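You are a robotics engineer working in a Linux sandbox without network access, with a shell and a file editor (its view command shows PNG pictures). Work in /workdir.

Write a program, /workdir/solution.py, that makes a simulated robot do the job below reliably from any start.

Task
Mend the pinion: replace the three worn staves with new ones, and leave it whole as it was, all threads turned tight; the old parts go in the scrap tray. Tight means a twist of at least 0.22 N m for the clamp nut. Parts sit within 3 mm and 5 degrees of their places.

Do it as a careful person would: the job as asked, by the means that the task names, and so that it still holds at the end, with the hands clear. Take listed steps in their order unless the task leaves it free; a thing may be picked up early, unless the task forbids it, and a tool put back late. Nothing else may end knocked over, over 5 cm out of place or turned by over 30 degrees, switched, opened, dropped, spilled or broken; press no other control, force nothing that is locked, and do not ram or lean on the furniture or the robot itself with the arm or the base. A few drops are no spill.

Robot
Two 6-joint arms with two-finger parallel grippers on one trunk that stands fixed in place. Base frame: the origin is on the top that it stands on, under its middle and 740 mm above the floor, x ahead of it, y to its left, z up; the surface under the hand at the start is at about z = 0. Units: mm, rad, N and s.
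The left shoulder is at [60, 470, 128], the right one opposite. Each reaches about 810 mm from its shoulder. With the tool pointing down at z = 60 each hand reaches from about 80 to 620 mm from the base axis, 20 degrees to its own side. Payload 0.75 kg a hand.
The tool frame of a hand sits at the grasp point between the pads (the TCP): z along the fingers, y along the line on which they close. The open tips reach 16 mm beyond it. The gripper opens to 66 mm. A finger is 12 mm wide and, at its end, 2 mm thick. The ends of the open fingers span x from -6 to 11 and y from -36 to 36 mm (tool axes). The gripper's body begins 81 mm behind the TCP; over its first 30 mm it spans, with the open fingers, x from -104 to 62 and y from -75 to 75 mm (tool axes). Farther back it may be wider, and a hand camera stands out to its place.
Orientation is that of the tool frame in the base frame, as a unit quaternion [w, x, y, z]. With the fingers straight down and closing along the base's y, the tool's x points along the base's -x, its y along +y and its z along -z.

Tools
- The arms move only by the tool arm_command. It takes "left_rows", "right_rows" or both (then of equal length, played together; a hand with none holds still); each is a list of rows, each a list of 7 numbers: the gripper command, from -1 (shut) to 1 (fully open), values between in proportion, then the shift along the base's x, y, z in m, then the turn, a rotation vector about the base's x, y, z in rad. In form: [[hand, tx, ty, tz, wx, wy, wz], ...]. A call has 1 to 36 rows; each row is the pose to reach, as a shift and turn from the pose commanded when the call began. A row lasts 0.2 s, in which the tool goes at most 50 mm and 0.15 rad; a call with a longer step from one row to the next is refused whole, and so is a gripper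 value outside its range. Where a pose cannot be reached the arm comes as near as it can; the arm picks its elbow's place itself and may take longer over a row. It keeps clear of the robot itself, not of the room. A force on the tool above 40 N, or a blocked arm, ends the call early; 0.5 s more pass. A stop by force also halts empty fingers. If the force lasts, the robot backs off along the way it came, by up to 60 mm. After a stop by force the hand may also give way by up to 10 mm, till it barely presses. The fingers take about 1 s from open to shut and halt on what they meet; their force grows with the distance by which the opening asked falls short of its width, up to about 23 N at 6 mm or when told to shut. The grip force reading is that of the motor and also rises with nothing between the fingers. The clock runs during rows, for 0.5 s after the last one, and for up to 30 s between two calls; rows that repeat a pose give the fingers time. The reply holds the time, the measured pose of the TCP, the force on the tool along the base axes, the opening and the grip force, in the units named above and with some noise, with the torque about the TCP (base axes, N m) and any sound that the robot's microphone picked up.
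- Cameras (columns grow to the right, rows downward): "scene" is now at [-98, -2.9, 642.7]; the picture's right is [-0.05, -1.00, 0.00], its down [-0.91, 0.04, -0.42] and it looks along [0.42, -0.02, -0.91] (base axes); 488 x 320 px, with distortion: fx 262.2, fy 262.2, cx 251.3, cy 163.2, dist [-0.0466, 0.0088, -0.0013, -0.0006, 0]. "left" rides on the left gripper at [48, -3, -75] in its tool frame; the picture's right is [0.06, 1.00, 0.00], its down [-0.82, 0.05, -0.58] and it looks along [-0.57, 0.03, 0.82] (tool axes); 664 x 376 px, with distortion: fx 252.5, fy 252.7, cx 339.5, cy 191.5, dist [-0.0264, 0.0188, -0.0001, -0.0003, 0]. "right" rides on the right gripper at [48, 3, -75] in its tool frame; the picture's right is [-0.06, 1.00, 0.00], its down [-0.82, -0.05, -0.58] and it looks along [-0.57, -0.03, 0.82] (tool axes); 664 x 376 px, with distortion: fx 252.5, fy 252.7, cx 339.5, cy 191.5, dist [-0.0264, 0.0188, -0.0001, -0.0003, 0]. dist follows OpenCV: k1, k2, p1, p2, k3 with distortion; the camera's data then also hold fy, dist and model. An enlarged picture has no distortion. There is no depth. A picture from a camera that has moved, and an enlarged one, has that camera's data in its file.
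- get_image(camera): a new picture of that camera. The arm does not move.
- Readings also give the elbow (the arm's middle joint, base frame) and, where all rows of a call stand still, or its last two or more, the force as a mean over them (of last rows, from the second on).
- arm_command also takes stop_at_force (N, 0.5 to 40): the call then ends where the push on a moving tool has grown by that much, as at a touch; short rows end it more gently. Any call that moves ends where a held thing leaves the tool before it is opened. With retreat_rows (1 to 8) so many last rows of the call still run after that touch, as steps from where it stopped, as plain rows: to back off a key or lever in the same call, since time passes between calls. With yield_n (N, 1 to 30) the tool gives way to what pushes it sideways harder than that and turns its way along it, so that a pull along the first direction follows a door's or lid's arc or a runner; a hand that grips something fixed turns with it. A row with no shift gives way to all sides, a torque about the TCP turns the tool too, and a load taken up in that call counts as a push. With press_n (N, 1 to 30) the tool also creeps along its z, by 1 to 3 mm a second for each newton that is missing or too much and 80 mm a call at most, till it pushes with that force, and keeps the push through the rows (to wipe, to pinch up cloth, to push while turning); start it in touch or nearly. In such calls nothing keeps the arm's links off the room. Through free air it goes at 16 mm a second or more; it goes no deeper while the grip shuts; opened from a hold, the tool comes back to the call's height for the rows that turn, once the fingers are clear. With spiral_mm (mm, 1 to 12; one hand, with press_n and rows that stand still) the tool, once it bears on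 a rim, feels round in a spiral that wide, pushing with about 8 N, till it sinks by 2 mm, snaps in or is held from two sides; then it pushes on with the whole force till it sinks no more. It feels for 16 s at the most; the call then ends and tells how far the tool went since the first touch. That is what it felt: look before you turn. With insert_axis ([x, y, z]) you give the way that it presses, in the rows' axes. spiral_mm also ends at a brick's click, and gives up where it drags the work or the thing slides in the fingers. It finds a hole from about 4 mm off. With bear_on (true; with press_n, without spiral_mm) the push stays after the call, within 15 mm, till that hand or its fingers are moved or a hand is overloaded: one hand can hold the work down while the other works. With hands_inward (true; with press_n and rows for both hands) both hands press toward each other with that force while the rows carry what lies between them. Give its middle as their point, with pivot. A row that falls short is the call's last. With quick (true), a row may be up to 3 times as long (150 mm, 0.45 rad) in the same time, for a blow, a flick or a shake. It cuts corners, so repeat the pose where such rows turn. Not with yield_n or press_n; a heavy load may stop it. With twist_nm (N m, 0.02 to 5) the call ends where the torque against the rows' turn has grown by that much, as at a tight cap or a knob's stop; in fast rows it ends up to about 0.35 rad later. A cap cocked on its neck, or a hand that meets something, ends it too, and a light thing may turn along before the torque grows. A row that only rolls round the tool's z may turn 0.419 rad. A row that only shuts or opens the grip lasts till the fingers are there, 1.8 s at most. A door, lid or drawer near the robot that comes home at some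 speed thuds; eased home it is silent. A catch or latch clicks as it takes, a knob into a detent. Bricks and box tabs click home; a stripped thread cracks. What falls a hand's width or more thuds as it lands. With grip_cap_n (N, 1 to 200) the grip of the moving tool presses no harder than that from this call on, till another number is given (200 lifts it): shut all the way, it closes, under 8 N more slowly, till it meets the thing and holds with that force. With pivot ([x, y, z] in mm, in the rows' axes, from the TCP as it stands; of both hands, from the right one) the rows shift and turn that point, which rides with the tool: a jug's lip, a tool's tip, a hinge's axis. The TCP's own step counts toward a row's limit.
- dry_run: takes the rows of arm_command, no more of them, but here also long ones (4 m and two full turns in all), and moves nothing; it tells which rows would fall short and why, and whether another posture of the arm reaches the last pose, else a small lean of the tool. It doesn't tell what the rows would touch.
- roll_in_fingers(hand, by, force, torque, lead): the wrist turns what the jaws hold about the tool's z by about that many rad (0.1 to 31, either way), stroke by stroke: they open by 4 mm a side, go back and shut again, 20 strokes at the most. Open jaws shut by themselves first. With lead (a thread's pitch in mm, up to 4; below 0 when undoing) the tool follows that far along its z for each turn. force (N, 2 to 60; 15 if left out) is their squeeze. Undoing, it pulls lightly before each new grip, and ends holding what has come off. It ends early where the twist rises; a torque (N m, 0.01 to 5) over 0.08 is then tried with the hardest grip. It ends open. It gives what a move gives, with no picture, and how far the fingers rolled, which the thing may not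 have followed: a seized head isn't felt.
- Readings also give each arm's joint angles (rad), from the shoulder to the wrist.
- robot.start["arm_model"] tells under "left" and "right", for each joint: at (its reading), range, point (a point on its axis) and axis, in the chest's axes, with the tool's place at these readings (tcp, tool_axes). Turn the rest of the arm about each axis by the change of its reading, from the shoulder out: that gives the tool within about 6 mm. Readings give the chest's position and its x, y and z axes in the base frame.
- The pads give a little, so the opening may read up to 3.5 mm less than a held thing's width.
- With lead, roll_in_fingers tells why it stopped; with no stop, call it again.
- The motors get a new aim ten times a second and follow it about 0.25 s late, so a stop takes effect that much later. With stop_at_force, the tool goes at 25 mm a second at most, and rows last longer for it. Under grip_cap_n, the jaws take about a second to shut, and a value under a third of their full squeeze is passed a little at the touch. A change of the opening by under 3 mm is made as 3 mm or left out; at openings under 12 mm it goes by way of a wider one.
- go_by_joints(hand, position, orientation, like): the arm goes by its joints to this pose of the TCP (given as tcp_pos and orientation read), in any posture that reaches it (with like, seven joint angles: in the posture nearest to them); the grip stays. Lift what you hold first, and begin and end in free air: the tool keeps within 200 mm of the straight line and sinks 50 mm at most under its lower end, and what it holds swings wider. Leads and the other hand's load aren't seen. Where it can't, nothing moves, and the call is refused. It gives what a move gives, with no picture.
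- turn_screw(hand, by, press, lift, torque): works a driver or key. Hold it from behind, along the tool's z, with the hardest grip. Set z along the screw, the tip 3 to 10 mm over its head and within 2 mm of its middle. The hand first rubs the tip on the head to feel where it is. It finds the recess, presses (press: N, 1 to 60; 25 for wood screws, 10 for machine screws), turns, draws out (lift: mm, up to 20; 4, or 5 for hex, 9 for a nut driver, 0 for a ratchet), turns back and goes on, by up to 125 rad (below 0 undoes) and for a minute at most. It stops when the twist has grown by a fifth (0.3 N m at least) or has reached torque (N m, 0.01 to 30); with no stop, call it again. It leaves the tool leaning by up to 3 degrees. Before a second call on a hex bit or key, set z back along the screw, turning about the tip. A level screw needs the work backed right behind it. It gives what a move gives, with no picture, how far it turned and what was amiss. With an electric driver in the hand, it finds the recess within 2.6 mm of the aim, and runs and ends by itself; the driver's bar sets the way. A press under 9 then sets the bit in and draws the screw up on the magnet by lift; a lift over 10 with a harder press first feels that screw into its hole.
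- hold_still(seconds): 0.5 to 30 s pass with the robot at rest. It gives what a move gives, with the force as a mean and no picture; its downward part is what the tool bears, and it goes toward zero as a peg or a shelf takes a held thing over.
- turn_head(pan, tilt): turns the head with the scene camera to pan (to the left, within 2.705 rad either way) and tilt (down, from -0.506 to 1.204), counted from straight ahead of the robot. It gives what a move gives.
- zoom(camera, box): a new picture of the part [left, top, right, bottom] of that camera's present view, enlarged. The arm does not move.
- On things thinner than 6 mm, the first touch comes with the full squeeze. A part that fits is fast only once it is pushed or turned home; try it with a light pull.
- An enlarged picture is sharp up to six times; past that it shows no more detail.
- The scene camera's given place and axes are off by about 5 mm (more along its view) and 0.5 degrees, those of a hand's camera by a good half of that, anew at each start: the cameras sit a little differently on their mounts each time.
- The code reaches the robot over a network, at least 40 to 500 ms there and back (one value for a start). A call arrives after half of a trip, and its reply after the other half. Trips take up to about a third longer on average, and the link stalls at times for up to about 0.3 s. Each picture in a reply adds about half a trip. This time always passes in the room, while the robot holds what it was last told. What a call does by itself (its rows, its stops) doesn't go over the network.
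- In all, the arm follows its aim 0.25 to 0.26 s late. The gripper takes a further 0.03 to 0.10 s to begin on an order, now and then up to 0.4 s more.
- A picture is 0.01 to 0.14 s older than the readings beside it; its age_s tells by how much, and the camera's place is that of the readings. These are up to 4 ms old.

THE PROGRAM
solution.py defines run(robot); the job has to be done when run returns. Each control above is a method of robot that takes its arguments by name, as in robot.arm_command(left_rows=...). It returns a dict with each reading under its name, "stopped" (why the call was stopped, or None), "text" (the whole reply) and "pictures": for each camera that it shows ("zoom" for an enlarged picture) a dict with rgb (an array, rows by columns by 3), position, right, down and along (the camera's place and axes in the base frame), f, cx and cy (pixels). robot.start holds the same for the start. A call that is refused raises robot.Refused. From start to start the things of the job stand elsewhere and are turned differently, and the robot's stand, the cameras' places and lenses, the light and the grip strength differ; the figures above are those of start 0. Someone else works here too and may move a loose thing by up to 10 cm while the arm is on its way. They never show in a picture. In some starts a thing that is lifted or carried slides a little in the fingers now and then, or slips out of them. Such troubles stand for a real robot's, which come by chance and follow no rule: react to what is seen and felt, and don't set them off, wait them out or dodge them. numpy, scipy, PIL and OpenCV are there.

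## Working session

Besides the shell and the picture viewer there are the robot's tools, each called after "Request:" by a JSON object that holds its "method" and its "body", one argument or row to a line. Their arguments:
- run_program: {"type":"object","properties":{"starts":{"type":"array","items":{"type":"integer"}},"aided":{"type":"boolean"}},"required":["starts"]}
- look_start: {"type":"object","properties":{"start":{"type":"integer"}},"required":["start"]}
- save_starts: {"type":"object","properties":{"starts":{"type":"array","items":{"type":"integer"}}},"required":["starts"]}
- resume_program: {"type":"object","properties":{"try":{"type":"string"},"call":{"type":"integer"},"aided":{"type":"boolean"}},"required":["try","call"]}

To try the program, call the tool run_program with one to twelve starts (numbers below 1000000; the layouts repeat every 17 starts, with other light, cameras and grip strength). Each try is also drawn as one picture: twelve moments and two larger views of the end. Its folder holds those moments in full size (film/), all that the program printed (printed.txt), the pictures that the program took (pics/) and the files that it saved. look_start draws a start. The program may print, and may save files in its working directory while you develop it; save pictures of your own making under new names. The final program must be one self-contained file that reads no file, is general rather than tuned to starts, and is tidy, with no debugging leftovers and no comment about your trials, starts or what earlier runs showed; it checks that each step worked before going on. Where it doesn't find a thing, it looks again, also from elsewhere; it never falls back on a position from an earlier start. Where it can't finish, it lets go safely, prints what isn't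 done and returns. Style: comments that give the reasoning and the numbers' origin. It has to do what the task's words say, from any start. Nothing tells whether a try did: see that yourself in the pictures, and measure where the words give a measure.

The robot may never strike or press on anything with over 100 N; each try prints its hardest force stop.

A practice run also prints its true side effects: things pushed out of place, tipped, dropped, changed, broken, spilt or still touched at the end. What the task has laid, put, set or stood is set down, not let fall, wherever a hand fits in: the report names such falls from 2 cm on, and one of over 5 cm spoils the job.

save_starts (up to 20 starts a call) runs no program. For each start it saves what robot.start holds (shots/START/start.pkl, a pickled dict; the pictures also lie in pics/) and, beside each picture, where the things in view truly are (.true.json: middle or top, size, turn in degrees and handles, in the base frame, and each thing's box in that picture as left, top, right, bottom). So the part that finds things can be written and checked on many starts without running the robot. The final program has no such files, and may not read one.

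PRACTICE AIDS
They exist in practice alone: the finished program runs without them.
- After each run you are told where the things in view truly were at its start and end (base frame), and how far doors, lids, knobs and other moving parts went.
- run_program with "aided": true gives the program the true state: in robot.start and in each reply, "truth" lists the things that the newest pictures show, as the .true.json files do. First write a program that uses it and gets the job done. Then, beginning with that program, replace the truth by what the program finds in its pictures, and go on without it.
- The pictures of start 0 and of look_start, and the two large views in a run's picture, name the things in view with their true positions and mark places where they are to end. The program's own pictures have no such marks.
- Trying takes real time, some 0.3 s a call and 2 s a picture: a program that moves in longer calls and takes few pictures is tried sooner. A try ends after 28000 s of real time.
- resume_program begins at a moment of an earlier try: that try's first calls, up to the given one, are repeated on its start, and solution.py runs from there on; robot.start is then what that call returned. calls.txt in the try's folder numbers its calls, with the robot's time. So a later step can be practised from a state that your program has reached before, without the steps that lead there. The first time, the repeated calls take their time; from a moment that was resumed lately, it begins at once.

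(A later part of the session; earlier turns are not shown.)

```bash
cd /workdir; ls; ls dev dev/src; wc -l dev/src/*.py; cat dev/src/30_arm.py
```

```text
dev
mont.py
pics
runs
shots
solution.py
start0
dev:
a1.py
a2.py
a3.py
a4.py
a5.py
a6.py
a7.py
build.py
debug.py
e1.py
e2.py
e3.py
e4.py
e5.py
ed.py
lib0.py
lib1.py
m1.py
off.py
poses.pkl
slips.py
sol.py
src
src_022
src_029
src_031
src_032
t1.py
t10.py
t11.py
t12.py
t13.py
t14.py
t15.py
t16.py
t17.py
t18.py
t19.py
t2.py
t20.py
t21.py
t3.py
t4.py
t5.py
t6.py
t7.py
t8.py
t9.py
vis0.py
vw.py
x1.py
x2.py
x3.py
x4.py
x5.py
x6.py
x7.py
x8.py
y1.py
y10.py
y2.py
y3.py
y4.py
y5.py
y6.py
y7.py
y8.py
y9.py

dev/src:
00_head.py
10_view.py
20_parts.py
25_room.py
30_arm.py
40_bench.py
50_clamp.py
60_staves.py
70_job.py
    97 dev/src/00_head.py
   340 dev/src/10_view.py
   124 dev/src/20_parts.py
    62 dev/src/25_room.py
   420 dev/src/30_arm.py
   224 dev/src/40_bench.py
   287 dev/src/50_clamp.py
   410 dev/src/60_staves.py
    66 dev/src/70_job.py
  2030 total


# ---------------------------------------------------------------------------------------------------------------
# The arms

JOINTS = [0, 1, 3, 4, 5, 6]             # the third of the seven readings belongs to no joint
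WRIST = 200.0                           # from the TCP back to the wrist's joint
# The elbow is straight at a reading of 0.2 rad, and near that the robot loses its way. So it is kept bent to ELBOW or
# more, at which the wrist is STRETCH from the shoulder.
ELBOW, STRETCH = 0.5, 599.0
# Measured by bringing the joints to the same aims from either side, all over the workspace: shoulder and elbow hang
# behind their aims by HANG for each mm of the wrist's lever about them, and each joint sticks within a band that
# widens with that load. Allowing for both brings the hand within about 1 mm of its target instead of 15.
HANG = np.array([0, 4.3, 3.4, 0, 0, 0]) * 1e-5
STICK, STICK_PER_HANG = np.array([5.3, 1.9, 2.0, 1.7, 1.1, 4.8]) * 1e-3, 0.52
MAST_ROOM = 200.0                       # this far from the head's mast the hand can turn and lean any way


class Arm:
    """One arm, steered by its joints. `pos` and `rot` are the TCP's pose as calibrated.

    Of the joints' angles, `joints` are those read, `goal` those wanted, and `aim` those asked for to get them.
    """

    def __init__(self, robot, side):
        self.robot, self.side = robot, side
        start = robot.start
        model = start['arm_model'][side]
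        self.chest = np.array(start['chest position'])
        self.rest, self.points, self.limits = (np.array(model[k], float)[JOINTS] for k in ('at', 'point', 'range'))
        self.axes = unit(np.array(model['axis'])[JOINTS])
        self.rest_pos = np.array(model['tcp'])
        self.rest_rot = Rotation.from_matrix(np.array(model['tool_axes']).T).as_matrix()
        self.shoulder, self.limits[2, 0] = self.chest + self.points[1], ELBOW
        self.zeros, self.shift = np.zeros(6), np.zeros(3)       # the joints' and the base's errors
        self.bias = np.zeros(6)                                 # what they hang beyond HANG, as under a load
        self.opening = WIDEST
        self.held = self.left_at = None                         # the pose in the hand of what it holds; where it left it
        self.gripped, self.mishaps = 0.0, 0                     # that thing's width; what has gone wrong with this grip
        self.barred = []                                        # poses at which the arm would meet the robot's body
        self.read(start)
        self.aim, self.goal, self.astray = self.joints, self.joints, True
        self.lens = View(start['pictures'][side])
        self.eye, self.eye_rot = self.in_hand(self.lens.eye, self.lens.rot)
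        self.mount = self.eye, self.eye_rot

    # Kinematics

    def chain(self, joints):
        """The TCP's place and axes at these joint angles, and its Jacobian."""
        rot, pos, points, axes = np.eye(3), self.chest, [], []
        turns = turn(self.axes * (joints - self.rest)[:, None])
        for point, axis, own in zip(self.points, self.axes, turns):
            points.append(pos + rot @ point)
            axes.append(rot @ axis)
            pos, rot = pos + rot @ (point - own @ point), rot @ own
        tcp, axes = pos + rot @ self.rest_pos, np.array(axes)
        return tcp, rot @ self.rest_rot, np.vstack([np.cross(axes, tcp - np.array(points)).T, axes.T])

    def pose(self, joints):
        pos, rot, _ = self.chain(joints + self.zeros)
        return pos + self.shift, rot

    def in_hand(self, pos, rot):
        """A pose in the base frame, told in the tool frame."""
        return self.rot.T @ (pos - self.pos), self.rot.T @ rot

    def in_base(self, pos, rot):
        return self.pos + self.rot @ pos, self.rot @ rot

    def overreach(self, pos, rot):
        """How far and which way the wrist would lie beyond STRETCH."""
        out = pos - WRIST * rot[:, 2] - self.shoulder - self.shift
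        return unit(out) * max(np.linalg.norm(out) - STRETCH, 0)

    def solve(self, pos, rot, near=None, spare=0.0):
        """The joint readings for that pose, elbow up; None if it is out of reach or within `spare` of a limit."""
        if np.linalg.norm(self.overreach(pos, rot)) > 5:
            return None
        if near is None:
            swing = bearing(pos - self.shoulder) - bearing(self.points[4] - self.points[1])
            near = np.array([self.rest[0] + wrap(swing) * self.axes[0, 2], 0.2, 1.3, 0.0, 1.5, 0.0])
            left = rot @ self.pose(near)[1].T
            near[5] = bearing(left[:, 0]) * self.chain(near)[2][5, 5]
        joints = near.copy()
        for _ in range(30):
            now, axes, jacobian = self.chain(joints + self.zeros)
            error = np.r_[pos - self.shift - now, rotvec(rot @ axes.T)]
            step = np.linalg.lstsq(jacobian, error, rcond=None)[0]
            joints += step * min(1.0, 0.3 / max(np.abs(step).max(), 1e-12))
            if np.abs(step).max() < 1e-4:
                joints[5] = wrap(joints[5])
                inside = (self.limits[:, 0] + spare < joints) & (joints < self.limits[:, 1] - spare)
                return joints if inside.all() else None
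        return None

    def reaches(self, pos, rot, spare=0.1):
        barred = any(np.linalg.norm(pos - place) < 50 and np.linalg.norm(rot - axes) < 0.5 for place, axes in self.barred)
        return not barred and self.solve(pos, rot, spare=spare) is not None

    def leaning(self, pos, rot, about):
        """The pose, with the wrist leaning toward the shoulder about a point as far as need be; None if none will do."""
        axis = np.cross(Z, heading(bearing(self.shoulder - pos)))
        poses = ((about + lean @ (pos - about), lean @ rot) for lean in turn(axis * np.arange(0, 0.9, 0.05)[:, None]))
        return next((pose for pose in poses if self.reaches(*pose, 0.05)), None)

    def within_reach(self, pos, rot, about=None):
        if pose := self.leaning(pos, rot, pos if about is None else about):
            return pose
        raise Mishap(f'the {self.side} arm cannot reach {np.round(pos)}')

    def best_of(self, options, room, enough=2.5):
        """Of the (cost, pose) the best: in reach, cheap, and with room up to `enough`. None if none will do."""
        best, most = None, -np.inf
        for cost, (pos, rot) in sorted(options, key=lambda option: option[0]):
            if 2.5 - cost < most:       # enough room is worth 2.5
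                break
            space = room.at(pos, rot)
            worth = 2.5 * min(space / enough, 1) - cost
            if space > -0.5 and worth > most and self.reaches(pos, rot):
                joints = self.solve(pos + 35 * Z, rot, spare=0.1)       # the hand comes down from there
                # With its elbow bent under 0.8 rad the arm sets the hand less surely.
                if joints is not None and (worth := worth - 6 * max(0.0, 0.8 - joints[2])) > most:
                    best, most = (pos, rot), worth
        return best

    def way_up(self, pos, rot, height):
        """Poses that lead from this one straight up to `height`, and there away from the mast."""
        height = max(height, pos[2])
        places = [at_height(pos, z) for z in np.linspace(pos[2], height, 2 + int((height - pos[2]) / 25))[1:]]
        if gap(pos, ORIGIN) < MAST_ROOM:
            places.append(at_height(MAST_ROOM * heading(bearing(pos)), height))
        return [self.within_reach(place, rot) for place in places]

    # Moving

    def read(self, reply):
        """Take a reply's readings. The angles come rounded to 0.1 degree, so the TCP's place refines them."""
        joints = np.array(reply[self.side + '_joint angles'])[JOINTS]
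        tcp, _, jacobian = self.chain(joints)
        lever = jacobian[:3]
        trust = np.eye(3) * (0.15 / 6e-4) ** 2      # the place's noise over the angles' noise
        self.joints = joints + lever.T @ np.linalg.solve(lever @ lever.T + trust, reply[self.side + '_tcp_pos'] - tcp)
        self.pos, self.rot = self.pose(self.joints)
        self.width = reply[self.side + '_width']
        self.force, self.torque = (np.array(reply[self.side + name]) for name in ('_force', '_wrist_torque'))
        self.reply = reply

    def aim_for(self, goal, way=0.0):
        """The aim that brings the joints to `goal` when each comes in that way round (1 or -1), or keeps them there."""
        _, axes, jacobian = self.chain(goal)
        hang = HANG * (jacobian[2] - WRIST * np.cross(jacobian[3:].T, axes[:, 2])[:, 2])
        return goal + hang + self.bias + way * (STICK + STICK_PER_HANG * np.abs(hang))

    def play(self, aims, **limits):
        """Send the joints through these aims, one a row."""
        grip = 2 * self.opening / WIDEST - 1
        for first in range(0, len(aims), 36):
            part = aims[first:first + 36]
            pos, rot, _ = self.chain(self.aim)
            rows, twist = [], np.zeros(3)
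            for aim in part:
                there, axes, _ = self.chain(aim)
                short = rotvec(axes @ rot.T)        # past a half turn the vector must go on growing, not flip
                twist = min((short, short - 2 * np.pi * unit(short)), key=lambda v: np.linalg.norm(v - twist))
                rows.append([float(v) for v in (grip, *((there - pos) / 1000), *twist)])
            self.read(self.robot.arm_command(**{self.side + '_rows': rows}, **limits))
            self.aim, stopped = part[-1], self.reply['stopped']
            if 'out of reach' in self.reply['text']:        # a row that falls short ends the call as well
                stopped = stopped or 'a pose was out of reach'
                self.barred += [self.pose(aims[-1])] * ("robot's body" in self.reply['text'])
            if stopped:
                # The robot has then set an aim of its own, which is only roughly known until the next `jump`.
                self.aim, self.astray = self.joints if 'measured' in stopped else self.aim_for(self.joints), True
            if stopped or self.held and self.empty():
                self.goal = 2 * self.aim - self.aim_for(self.aim)
                raise Mishap(f'the {self.side} arm was stopped: {stopped or "it lost its hold"}')

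    def follow(self, goals, **limits):
        """Lead the joints through these angles. At the end they are left in the middle of their bands."""
        aims, way, mark = [], np.zeros(6), self.goal
        for goal in goals:
            moved = np.abs(goal - mark) > 5e-4
            way, mark = np.where(moved, np.sign(goal - mark), way), np.where(moved, goal, mark)
            aims.append(self.aim_for(goal, way))
        self.play(aims + aims[-1:] * 2 + [self.aim_for(goals[-1])], **limits)      # the arm trails by over a row
        self.goal = goals[-1]

    def empty(self):
        """Whether the fingers have lost what they gripped. A stave that has slid to its tenon reads over half."""
        return self.width < 0.45 * self.gripped

    def jump(self, pos, rot):
        """Let the robot itself bring the hand to a pose in free air; afterwards its aim is known exactly."""
        goal = self.solve(pos, rot)
        aim = self.aim_for(goal)
        there, axes, _ = self.chain(aim)
        quaternion = np.roll(Rotation.from_matrix(axes).as_quat(), 1)
        self.read(self.robot.go_by_joints(hand=self.side, position=there.tolist(), orientation=quaternion.tolist(),
                                          like=np.insert(aim, 2, 0.0).tolist()))
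        self.aim, self.goal, self.astray = aim, goal, False

    def target(self):
        """The pose in which the arm would come to rest with nothing in its way."""
        return self.pose(self.goal)

    def line(self, pos, rot, step=10.0, pivot=ORIGIN):
        """The joint angles that take the point `pivot` (tool frame) straight on to that pose, `step` mm a row."""
        pos0, rot0 = self.target()
        twist = rotvec(rot @ rot0.T)
        a, b = pos0 + rot0 @ pivot, pos + rot @ pivot
        length = max(np.linalg.norm(b - a), np.linalg.norm(pos - pos0))
        count = int(np.ceil(max(length / step, np.linalg.norm(twist) / min(0.1, step / 100), 1e-6)))
        goals = [self.goal]
        for share in np.arange(1, count + 1) / count:
            axes = turn(twist * share) @ rot0
            goals.append(self.solve(a + (b - a) * share - axes @ pivot, axes, goals[-1], -0.05))
            if goals[-1] is None or np.abs(goals[-1] - goals[-2]).max() > 1.0:
                raise Mishap(f'the {self.side} arm cannot reach {np.round(pos)}')
        return goals[1:]

    def glide(self, pos, rot, step=10.0, pivot=ORIGIN):
        self.follow(self.line(pos, rot, step, pivot))

    def swing(self, *poses):
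        """Take the TCP briskly through poses in free air. The hand turns as its joints do, which spares their ends."""
        joints, goals = self.goal, []
        for pos, rot in poses:
            begin, goal = self.pose(joints)[0], self.solve(pos, rot)
            if goal is None:
                raise Mishap(f'the {self.side} arm cannot reach {np.round(pos)}')
            axes = [self.pose(joints + (goal - joints) * s)[1] for s in np.linspace(0, 1, 9)]
            angle = 8 * max(np.linalg.norm(rotvec(b @ a.T)) for a, b in zip(axes, axes[1:]))
            count = int(np.ceil(max(np.linalg.norm(pos - begin) / 28, angle / 0.11, 1e-6)))
            if count > 1:
                goals += goals[-1:] * 2         # or the arm would cut the corner
            for share in np.arange(1, count + 1) / count:
                between = joints + (goal - joints) * share
                place, axes = begin + (pos - begin) * share, self.pose(between)[1]
                goals.append(self.solve(place - self.overreach(place, axes), axes, between, -0.1))
                if goals[-1] is None:
                    raise Mishap(f'the {self.side} arm finds no way to {np.round(pos)}')
            if count > 1:
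                goals += goals[-1:]
            joints = goal
        self.follow(goals)

    def travel(self, pos, rot, height):
        """Up to `height`, across, and down to the pose."""
        up = self.way_up(*self.target(), height)
        if self.astray:
            self.swing(*up)
            with suppress(self.robot.Refused):      # till it works, `place` makes up for the aim's error
                self.jump(*up[-1])
            up = []
        self.swing(*up, *self.way_up(pos, rot, height)[::-1], (pos, rot))

    def place(self, pos, rot, within=1.0, point=ORIGIN, tries=4):
        """Bring the hand to rest in free air, with `point` (tool frame) that near its place.

        Each joint comes in the way round that it will go on when the hand sinks, so what it misses now, which is
        learnt, holds for that move as well.
        """
        for attempt in range(tries):
            goals = self.line(pos, rot)
            sinking = -np.linalg.pinv(self.chain(goals[-1])[2])[:, 2]
            back = 6e-3 * np.where(np.abs(sinking) > 2e-4, np.sign(sinking), [1, 1, 1, -1, 1, 1])
            self.follow([goal - back for goal in goals] + [goals[-1] - back * share for share in (1, 0.5, 0)])
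            self.learn((self.goal - self.joints) * (0.6 if attempt else 1.0))   # later misses are mostly chance
            miss = self.pos + self.rot @ point - pos - rot @ point
            if np.linalg.norm(miss * [1, 1, 0.5]) < within:
                break

    def learn(self, bias):
        self.bias, self.goal = self.bias + bias, self.goal - bias

    def lift(self, by, step=10.0):
        pos, rot = self.target()
        self.glide(pos + by * Z, rot, step)

    def lower(self, pos, rot, step=4.0):
        self.glide(pos, rot, step)
        if self.lag()[2] > 5:
            raise Mishap(f'something is in the way of the {self.side} hand')

    def jiggle(self, radius=1.5):
        """Move round in a small circle, which lets a chamfer that the hand presses on take hold."""
        steps = np.linalg.pinv(self.chain(self.goal)[2])[:, :3]
        self.follow([self.goal + steps @ heading(a) * radius for a in np.arange(13) * np.pi / 4] + [self.goal])

    def roll(self, by, **limits):
        """Turn the hand about its own axis, anticlockwise as seen from above."""
        count = int(np.ceil(abs(by) / 0.3 + 1e-6))
        step = np.eye(6)[5] * by / count * np.sign(self.chain(self.goal)[2][5, 5])
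        self.follow([self.goal + step * i for i in (0.3, *range(1, count + 1))], **limits)

    def creep(self, by):
        """Roll by one small step and keep up the push; gives the torque about the vertical."""
        way = np.eye(6)[5] * np.sign(by * self.chain(self.goal)[2][5, 5])
        self.goal = self.goal + way * abs(by)
        self.play([self.aim_for(self.goal, way)])
        return self.torque[2]

    def twist(self, by, about):
        """Turn the hand that way about the vertical through a point."""
        parts = int(np.ceil(abs(by) / 2))
        for _ in range(parts):
            pos, rot = self.target()
            self.glide(about + turn(by / parts * Z) @ (pos - about), turn(by / parts * Z) @ rot, pivot=rot.T @ (about - pos))

    def lag(self):
        """How far the hand is held off its target; each mm stands for about 2.5 N."""
        return self.pos - self.target()[0]

    def ease(self):
        """Take off the push against whatever bears the hand."""
        self.lift(self.lag()[2] - 1.0, 2.0)

    def touch(self, most):
        """Sink by up to `most` mm until something bears the hand, then take the weight off again."""
        lag, force = self.lag()[2], self.force[2]
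        for _ in range(int(most / 2.5)):
            self.lift(-2.5, 1.25)
            # Both are more than the joints' sticking can account for. Near the shoulder the arm is too stiff to lag.
            if self.lag()[2] - lag > 4 or self.force[2] - force > 9:
                self.ease()
                return True
        return False

    def wait(self, seconds):
        self.read(self.robot.hold_still(seconds=seconds))

    def fingers(self, opening):
        """Open or shut the fingers in place; 0 grips with the full force."""
        if self.held:
            self.learn(-self.bias)      # the load is gone
            self.left_at = self.in_base(*self.held)[0]
        self.opening, self.held = opening, None
        self.play([self.aim] * (3 + int(abs(opening - self.width) / 12)))       # some 13 mm a row, begun late

    def seize(self, pos, rot, width):
        """Shut the fingers on a thing of that width which has this pose."""
        self.fingers(0)
        if abs(self.width - width) > min(3, width / 2):
            raise Mishap(f'the fingers shut to {self.width:.0f} mm, not to {width:.0f}')
        pos, rot = self.in_hand(pos, rot)
        self.held = pos * [1, 0, 1], rot        # the pads have centred it
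        self.gripped, self.mishaps = self.width, 0

    def holding_at(self, place, rot):
        """The tool's pose, close to the axes `rot`, in which the held thing stands upright at `place`."""
        return with_point_at(place, upright(rot @ self.held[1][:, 2]) @ rot, self.held[0])

    # Looking

    def look(self, around=None, zoom=1.0):
        """A picture from the hand's camera, enlarged about a point if asked, with the fingers masked."""
        if zoom == 1:
            self.read(self.robot.get_image(camera=self.side))
        else:
            part = self.lens.placed(*self.in_base(self.eye, self.eye_rot)).box(around, zoom)
            self.read(self.robot.zoom(camera=self.side, box=part))
        view = View(self.reply['pictures'][self.side if zoom == 1 else 'zoom']).placed(*self.in_base(self.eye, self.eye_rot))
        for body in finger_bodies(self.width):
            view.hide(self.pos + body @ self.rot.T, view.focal[0] / 80)
        return view

    def see_held(self, view, shape):
        """Find how the held thing lies now. It may have slid down by up to 20 mm; it swivels only if it was pushed."""
        pos, rot = self.held
        point, view = rot.T @ (PADS - pos), view.placed(self.eye, self.eye_rot)
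        down, fits = unit(-self.rot[2] * [1, 0, 1]), []
        for swivels in ([0.0], np.arange(-12, 13) * 0.04):
            fits.append(locate(view, about(shape, point), PADS + 8 * down, rot, [2, 1, 3, 0.02, 0.012, 0.02], 14,
                               swivels, Y, (down, 0.3 * np.cross(Y, down))))
            if fits[0].share > 0.65:
                break
        fit = max(fits, key=lambda fit: fit.share)
        if fit.share < SEEN:
            raise Mishap('the part does not show in the hand')
        self.held = fit.pos - fit.rot @ point, fit.rot

    def find_fingers(self):
        """Find where the camera truly sits on the hand (up to 7 mm from its given place) from the fingertips."""
        def shape(eye):
            return finger_outline(self.width)
        reply = self.robot.zoom(camera=self.side, box=self.lens.placed(*self.mount).box(10 * Z, 1.7))
        view = View(reply['pictures']['zoom']).placed(*self.mount)
        fit = max((locate(view, shape, view.rot[:, 2] * depth, LEVEL, [4, 4, 4] + [0.003] * 3, 12, across=view.rot.T)
                   for depth in (-5, 0, 5)), key=lambda fit: fit.count)
        if fit.share < 0.7:
            return False
        self.mount = self.eye, self.eye_rot = fit.rot.T @ (view.eye - fit.pos), fit.rot.T @ view.rot
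        return True

    def calibrate(self, sightings, pos, rot):
        """Solve the arm's errors from sightings of a thing that truly has the pose (pos, rot).

        A sighting holds the joints' readings and the thing's pose in the camera's frame. Unknown are the joints'
        zeros, a shift of the base that takes up the scene camera's error, and what is left of the hand camera's.
        Returns the largest miss that remains, in mm.
        """
        # How large each of these errors runs: the wrist's joints are the worst.
        usual = np.r_[0.02, 0.01, 0.012, 0.04, 0.04, 0.04, 5, 5, 0.7, [0.4] * 3, [0.004] * 3]
        noise = np.r_[[0.35] * 3, [0.003] * 3]

        def take(errors):
            self.zeros, self.shift = errors[:6], errors[6:9]
            self.eye, self.eye_rot = self.mount[0] + errors[9:12], turn(errors[12:]) @ self.mount[1]
            misses = []
            for joints, seen_pos, seen_rot in sightings:
                tcp, axes = self.pose(joints)
                misses.append(np.r_[tcp + axes @ (self.eye + self.eye_rot @ seen_pos) - pos,
                                    rotvec(axes @ self.eye_rot @ seen_rot @ rot.T)])
            return np.array(misses)

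        solved = least_squares(lambda e: np.r_[(take(e * usual) / noise).ravel(), e], np.zeros(15)).x * usual
        worst = np.linalg.norm(take(solved)[:, :3], axis=1).max()
        self.read(self.reply)
        return worst
```

```bash
cd /workdir; diff dev/src_032/30_arm.py dev/src/30_arm.py; cat dev/debug.py; cat dev/slips.py; cat dev/y10.py; cat dev/build.py
```

```text
7a8,10
> # The elbow is straight at a reading of 0.2 rad, and near that the robot loses its way. So it is kept bent to ELBOW or
> # more, at which the wrist is STRETCH from the shoulder.
> ELBOW, STRETCH = 0.5, 599.0
31c34
<         self.shoulder = self.chest + self.points[1]
---
>         self.shoulder, self.limits[2, 0] = self.chest + self.points[1], ELBOW
36c39,40
<         self.gripped, self.unseen = 0.0, 0                      # that thing's width; how often in a row it didn't show
---
>         self.gripped, self.mishaps = 0.0, 0                     # that thing's width; what has gone wrong with this grip
>         self.barred = []                                        # poses at which the arm would meet the robot's body
66a71,75
>     def overreach(self, pos, rot):
>         """How far and which way the wrist would lie beyond STRETCH."""
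>         out = pos - WRIST * rot[:, 2] - self.shoulder - self.shift
>         return unit(out) * max(np.linalg.norm(out) - STRETCH, 0)
> 
69c78
<         if np.linalg.norm(pos - WRIST * rot[:, 2] - self.shoulder) > 620:       # upper arm and forearm together
---
>         if np.linalg.norm(self.overreach(pos, rot)) > 5:
84,86c93,94
<                 # The elbow is kept 0.3 rad from straight, where the arm would lose its hold on the distance.
<                 low, high = self.limits[:, 0] + [0, 0, 0.27, 0, 0, 0] + spare, self.limits[:, 1] - spare
<                 return joints if np.all((low < joints) & (joints < high)) else None
---
>                 inside = (self.limits[:, 0] + spare < joints) & (joints < self.limits[:, 1] - spare)
>                 return joints if inside.all() else None
90c98,99
<         return self.solve(pos, rot, spare=spare) is not None
---
>         barred = any(np.linalg.norm(pos - place) < 50 and np.linalg.norm(rot - axes) < 0.5 for place, axes in self.barred)
>         return not barred and self.solve(pos, rot, spare=spare) is not None
137c146
<         self.torque = np.array(reply[self.side + '_wrist_torque'])
---
>         self.force, self.torque = (np.array(reply[self.side + name]) for name in ('_force', '_wrist_torque'))
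159a169,171
>             if 'out of reach' in self.reply['text']:        # a row that falls short ends the call as well
>                 stopped = stopped or 'a pose was out of reach'
>                 self.barred += [self.pose(aims[-1])] * ("robot's body" in self.reply['text'])
227c239,240
<                 goals.append(self.solve(begin + (pos - begin) * share, self.pose(between)[1], between, -0.25))
---
>                 place, axes = begin + (pos - begin) * share, self.pose(between)[1]
>                 goals.append(self.solve(place - self.overreach(place, axes), axes, between, -0.1))
240c253,254
<             self.jump(*up[-1])
---
>             with suppress(self.robot.Refused):      # till it works, `place` makes up for the aim's error
>                 self.jump(*up[-1])
307c321
<         free = self.lag()[2]
---
>         lag, force = self.lag()[2], self.force[2]
310c324,325
<             if self.lag()[2] - free > 4.0:      # more than the joints' sticking can account for
---
>             # Both are more than the joints' sticking can account for. Near the shoulder the arm is too stiff to lag.
>             if self.lag()[2] - lag > 4 or self.force[2] - force > 9:
333c348
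<         self.gripped, self.unseen = self.width, 0
---
>         self.gripped, self.mishaps = self.width, 0
343d357
<         camera = self.in_base(self.eye, self.eye_rot)
345c359
<             picture = self.robot.get_image(camera=self.side)['pictures'][self.side]
---
>             self.read(self.robot.get_image(camera=self.side))
347,349c361,363
<             part = self.lens.placed(*camera).box(around, zoom)
<             picture = self.robot.zoom(camera=self.side, box=part)['pictures']['zoom']
<         view = View(picture).placed(*camera)
---
>             part = self.lens.placed(*self.in_base(self.eye, self.eye_rot)).box(around, zoom)
>             self.read(self.robot.zoom(camera=self.side, box=part))
>         view = View(self.reply['pictures'][self.side if zoom == 1 else 'zoom']).placed(*self.in_base(self.eye, self.eye_rot))
358c372
<         fits = []
---
>         down, fits = unit(-self.rot[2] * [1, 0, 1]), []
360,361c374,375
<             fits.append(locate(view, about(shape, point), PADS - 6 * self.rot[2], rot, [2, 1, 3, 0.02, 0.012, 0.02], 18,
<                                swivels, Y, (X, Z)))
---
>             fits.append(locate(view, about(shape, point), PADS + 8 * down, rot, [2, 1, 3, 0.02, 0.012, 0.02], 14,
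>                                swivels, Y, (down, 0.3 * np.cross(Y, down))))
366d379
<             self.unseen += 1
368c381
<         self.held, self.unseen = (fit.pos - fit.rot @ point, fit.rot), 0
---
>         self.held = fit.pos - fit.rot @ point, fit.rot


# ---- development only ----
import pickle, traceback, base64
np.set_printoptions(linewidth=220, suppress=True, precision=2)
PNG = True; TXT = []; VIEWS = []; CLOCK = [0, 0]
def say(*a): TXT.append(f'[{CLOCK[0]} {CLOCK[1]:.0f}s] ' + ' '.join(f'{x:.2f}' if isinstance(x, (float, np.floating)) else str(x) for x in a))
def keep(tag, view, **extra):
    ok, png = cv2.imencode('.png', view.rgb.astype(np.uint8)) if PNG else cv2.imencode('.jpg', view.rgb.astype(np.uint8), [1, 93])
    VIEWS.append(dict(tag=tag, call=CLOCK[0], png=png, eye=view.eye, rot=view.rot, focal=view.focal, centre=view.centre, dist=view.dist,
                      clear=np.packbits(view.clear > .5), **extra))
def dump():
    pickle.dump(VIEWS, open('views.pkl', 'wb')); open('say.txt', 'w').write('\n'.join(TXT) + '\n')
class Spy:
    def __init__(s, robot): s._r = robot; s.start = robot.start; s.Refused = robot.Refused; s.truth = robot.start.get('truth')
    def __getattr__(s, name):
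        if name.startswith('_'): raise AttributeError(name)
        def call(**k):
            r = getattr(s._r, name)(**k); CLOCK[0] += 1; CLOCK[1] = r.get('clock', CLOCK[1])
            if 'truth' in r: s.truth = r['truth']
            if r.get('stopped'): say('STOPPED', name, r['stopped'])
            odd = [l for l in r['text'].split('\n') if not any(l.startswith(p) for p in ('clock', 'left_', 'right_', 'chest', 'head', 'left joints', 'right joints', 'taken')) and 'it has an f' not in l]
            if odd: say('TEXT', name, odd)
            return r
        return call
def truth(robot, name): return [t for t in robot.truth if t['name'] == name]
def tell(tag, a):
    p, R = a.target()
    say(tag, a.side[0], 'pos', a.pos, 'defl', a.pos - p, np.degrees(rotvec(a.rot @ R.T)), 'w', a.width, 'f', np.array(a.reply[a.side + '_force']), 't', a.torque, 'j7', a.joints[5])
def scene_zoom(robot, point, zoom=5, tag='scene'):
    v = View(robot.get_image(camera='scene')['pictures']['scene']) if not hasattr(scene_zoom, 'v') else scene_zoom.v
    scene_zoom.v = v
    z = View(robot.zoom(camera='scene', box=v.box(point, zoom))['pictures']['zoom']); keep(tag, z); return z
def state_save(name, obj):
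    class P(pickle.Pickler):
        def persistent_id(s, o): return 'robot' if isinstance(o, Spy) else ('cls:' + o.__name__ if isinstance(o, type) and globals().get(o.__name__) is o and o.__module__ == View.__module__ else None)
        def reducer_override(s, o):
            if type(o).__module__ == View.__module__ and not isinstance(o, (type, Spy)) and hasattr(o, '__dict__') and not callable(o):
                return (object.__new__, (type(o),), o.__dict__)
            return NotImplemented
    P(open(f'state_{name}_{CLOCK[0]}.pkl', 'wb')).dump(obj); say('CHECKPOINT', name)
def state_load(robot, path):
    class U(pickle.Unpickler):
        def persistent_load(s, i): return robot if i == 'robot' else globals()[i[4:]]
    import io, zlib
    return U(io.BytesIO(zlib.decompress(base64.b64decode(STATE)))).load()

import sys as _sys, time as _time
def _caller(d=2):
    f = _sys._getframe(d)
    while f.f_code.co_name.startswith(('<', '_')) and f.f_back: f = f.f_back
    return f.f_code.co_name + '<' + f.f_back.f_code.co_name
_look = Arm.look
def _g(self, *a, **k):
    p = self.pos; v = _look(self, *a, **k)
    if np.linalg.norm(self.pos - p) > .5: say('LOOKMOVED', self.pos - p)
    return v
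Arm.look = _g
def _report(view, shape, fit, pos, rot, who):
    if shape is leaflet_shape: return say('LEAFLET', fit.pos, f'{fit.share:.2f}')
    say('FIT', who, fit.pos, 'moved', fit.pos - pos, np.degrees(rotvec(fit.rot @ rot.T)), f'share {fit.share:.2f} n {fit.count}')
    if VIEWS and VIEWS[-1].get('id') == id(view.rgb) and VIEWS[-1]['call'] == CLOCK[0] and np.allclose(VIEWS[-1]['eye'], view.eye):
        VIEWS[-1]['pts'] = np.vstack([VIEWS[-1]['pts'], posed(view, shape, fit.pos, fit.rot)[:, 0]])
    else: keep(who.split('<')[0], view, pts=posed(view, shape, fit.pos, fit.rot)[:, 0], id=id(view.rgb), prior=(pos, rot), fit=(fit.pos, fit.rot))
_locate = locate; _inside = [0]
def locate(view, shape, pos, rot, *a, **k):
    _inside[0] += 1
    try: fit = _locate(view, shape, pos, rot, *a, **k)
    finally: _inside[0] -= 1
    _report(view, shape, fit, pos, rot, _caller()); return fit
_fit = Fit.__init__
def _init(self, view, shape, pos, rot, *a, **k):
    _fit(self, view, shape, pos, rot, *a, **k)
    if not _inside[0]:
        for v in view: _report(v, shape, self, pos, rot, _caller())
Fit.__init__ = _init
def _trace(cls, name, after):
    f = getattr(cls, name)
    def _g(self, *a, **k):
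        c0 = CLOCK[0]; r = f(self, *a, **k); after(self, a, k, r, CLOCK[0] - c0, _caller()); return r
    _g.__name__ = name
    setattr(cls, name, _g)
def _arm(name):
    def _after(a, args, k, r, n, who):
        if who.split('<')[0] in ('lift', 'lower', 'place', 'touch', 'twist', 'travel', 'ease'): return
        say(f'  {a.side[0]}.{name}', *[x for x in args[:1] if np.ndim(x) == 0], f'({n})', who.split('<')[0], 'pos', a.pos.round(1), 'lag', a.lag().round(1), 'w', a.width, f'tz {a.torque[2]:.2f}', '' if r is None else r)
    _trace(Arm, name, _after)
for _n in ('place', 'lift', 'lower', 'glide', 'roll', 'twist', 'touch', 'fingers', 'jiggle', 'travel', 'ease', 'creep'): _arm(_n)
_trace(Arm, 'calibrate', lambda a, args, k, r, n, who: say('CAL', a.side, r, np.degrees(a.zeros), a.shift, a.eye))
_trace(Arm, 'best_of', lambda s, args, k, r, n, who: say('GRIP', who, s.side, *(['None'] if r is None else [r[0], 'side', np.degrees(yaw_of(r[1])), 'lean', np.degrees(lean_on(r[1][2])), 'room', args[1].at(*r)])))
_trace(Bench, 'free_spots', lambda s, args, k, r, n, who: say('SPOTS', len(r), r[:1]))
_trace(Bench, 'find_oblong', lambda s, args, k, r, n, who: say('OBLONG', args[0], r[0], np.degrees(r[1])))

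_mishap = Trouble.__init__
def _tinit(self, *a): Exception.__init__(self, *a); say('!!', type(self).__name__, *a, _caller())
Trouble.__init__ = _tinit
_attempt = attempt
def attempt(bench, step, *d):
    say('==', step.__name__, *d, f'real {_time.time() - _T0:.0f}')
    OBJ[type(step.__self__).__name__] = step.__self__
    if CHECK and not (bench.out and bench.out.held): state_save(step.__name__ + ''.join(map(str, d)), (bench, OBJ.get('Clamp'), OBJ.get('Staves')))
    return _attempt(bench, step, *d)
_T0 = _time.time(); OBJ = {}; CHECK = True
_trace(Arm, 'see_held', lambda a, args, k, r, n, who: say('HELD', a.held[0], np.degrees(rotvec(upright(-a.held[1][:, 2])))))
#_trace(Arm, 'seize', lambda a, args, k, r, n, who: say('SEIZED', a.held[0], np.degrees(rotvec(upright(-a.held[1][:, 2])))))

_over = Bench.overviews
def _overviews(self):
    for v in _over(self):
        keep('overview', v); yield v
Bench.overviews = _overviews

SLIP = dict(n=0, left=None, step='', rng=None)
def slips_on(robot, chance, most, mean):
    """practice only: open the fingers for a moment some rows after a grip; chance/mean by step name"""
    rng = np.random.default_rng(int(abs(robot.start['left_tcp_pos'][0] * robot.start['right_tcp_pos'][1]) * 100) + SEED)
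    _seize, _play = Arm.seize, Arm.play
    def seize(self, *a):
        SLIP['left'] = None
        _seize(self, *a)
        step = [l for l in TXT if '] == ' in l][-1].split('==')[1].split()[0]
        if SLIP['n'] < most and rng.random() < chance.get(step, 0):
            SLIP['left'] = 3 + int(rng.exponential(mean.get(step, 12))); SLIP['step'] = step
    def play(self, aims, **limits):
        names = [f.f_code.co_name for f, _ in traceback.walk_stack(None)]
        if self.held and SLIP['left'] is not None and not {'comes_along', 'fingers', 'come_clear', 'touch', 'lay', 'jiggle'} & set(names):
            if SLIP['left'] < len(aims):
                i = max(SLIP['left'], 1); SLIP['left'] = None; SLIP['n'] += 1
                _play(self, aims[:i])
                held, self.held = self.held, None
                more = (aims[i:i + 2] + aims[min(i + 1, len(aims) - 1):][:1] * 4)[:5]
                self.opening = min(self.width + 12, WIDEST); _play(self, more)
                say('!! SLIP', SLIP['step'], 'at', self.pos.round())
                self.held, self.opening = held, 0; _play(self, more[-1:] * 9)
                self.goal = 2 * self.aim - self.aim_for(self.aim)
                raise Mishap('emulated slip did not empty the hand')
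            SLIP['left'] -= len(aims)
        return _play(self, aims, **limits)
    Arm.seize, Arm.play = seize, play

SLIP = dict(n=0, left=None, step='', rng=None)
def slips_on(robot, chance, most, mean):
    """practice only: open the fingers for a moment some rows after a grip; chance/mean by step name"""
    rng = np.random.default_rng(int(abs(robot.start['left_tcp_pos'][0] * robot.start['right_tcp_pos'][1]) * 100) + SEED)
    _seize, _play = Arm.seize, Arm.play
    def seize(self, *a):
        SLIP['left'] = None
        _seize(self, *a)
        step = [l for l in TXT if '] == ' in l][-1].split('==')[1].split()[0]
        if SLIP['n'] < most and rng.random() < chance.get(step, 0):
            SLIP['left'] = 3 + int(rng.exponential(mean.get(step, 12))); SLIP['step'] = step
    def play(self, aims, **limits):
        names = [f.f_code.co_name for f, _ in traceback.walk_stack(None)]
        if self.held and SLIP['left'] is not None and not {'comes_along', 'fingers', 'come_clear', 'touch', 'lay', 'jiggle'} & set(names):
            if SLIP['left'] < len(aims):
                i = max(SLIP['left'], 1); SLIP['left'] = None; SLIP['n'] += 1
                _play(self, aims[:i])
                held, self.held = self.held, None
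                more = (aims[i:i + 2] + aims[min(i + 1, len(aims) - 1):][:1] * 4)[:5]
                self.opening = min(self.width + 12, WIDEST); _play(self, more)
                say('!! SLIP', SLIP['step'], 'at', self.pos.round())
                self.held, self.opening = held, 0; _play(self, more[-1:] * 9)
                self.goal = 2 * self.aim - self.aim_for(self.aim)
                raise Mishap('emulated slip did not empty the hand')
            SLIP['left'] -= len(aims)
        return _play(self, aims, **limits)
    Arm.seize, Arm.play = seize, play
SEED = 1
def main(robot):
    slips_on(robot, dict(nut_off=.4, nut_on=.5, scrap=.3, renew=.3, disc_off=.2, disc_on=.2), 6, dict(disc_off=4, disc_on=4, nut_off=10, nut_on=14, scrap=14, renew=14))
    _run(robot)
"""build.py [experiment.py [state.pkl]] -> solution.py"""
import sys, glob, base64, zlib
src = ''.join(open(f).read() for f in sorted(glob.glob('/workdir/dev/src/*.py')))
open('/workdir/dev/sol.py', 'w').write(src)
if len(sys.argv) > 1:
    src += open('/workdir/dev/debug.py').read()
    if len(sys.argv) > 2:
        src += f'\nSTATE = {base64.b64encode(zlib.compress(open(sys.argv[2], "rb").read()))!r}\nCLOCK[0] = {int(sys.argv[2][:-4].split("_")[-1])}\n'
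    else: src += '\nSTATE = None\n'
    src += open(sys.argv[1]).read()
    src += '''
_run = run
def run(robot):
    try: main(Spy(robot))
    except Exception: say(traceback.format_exc()); print(traceback.format_exc()[-200:])
    finally: dump()
'''
compile(src, 'solution.py', 'exec')
open('/workdir/solution.py', 'w').write(src)
```

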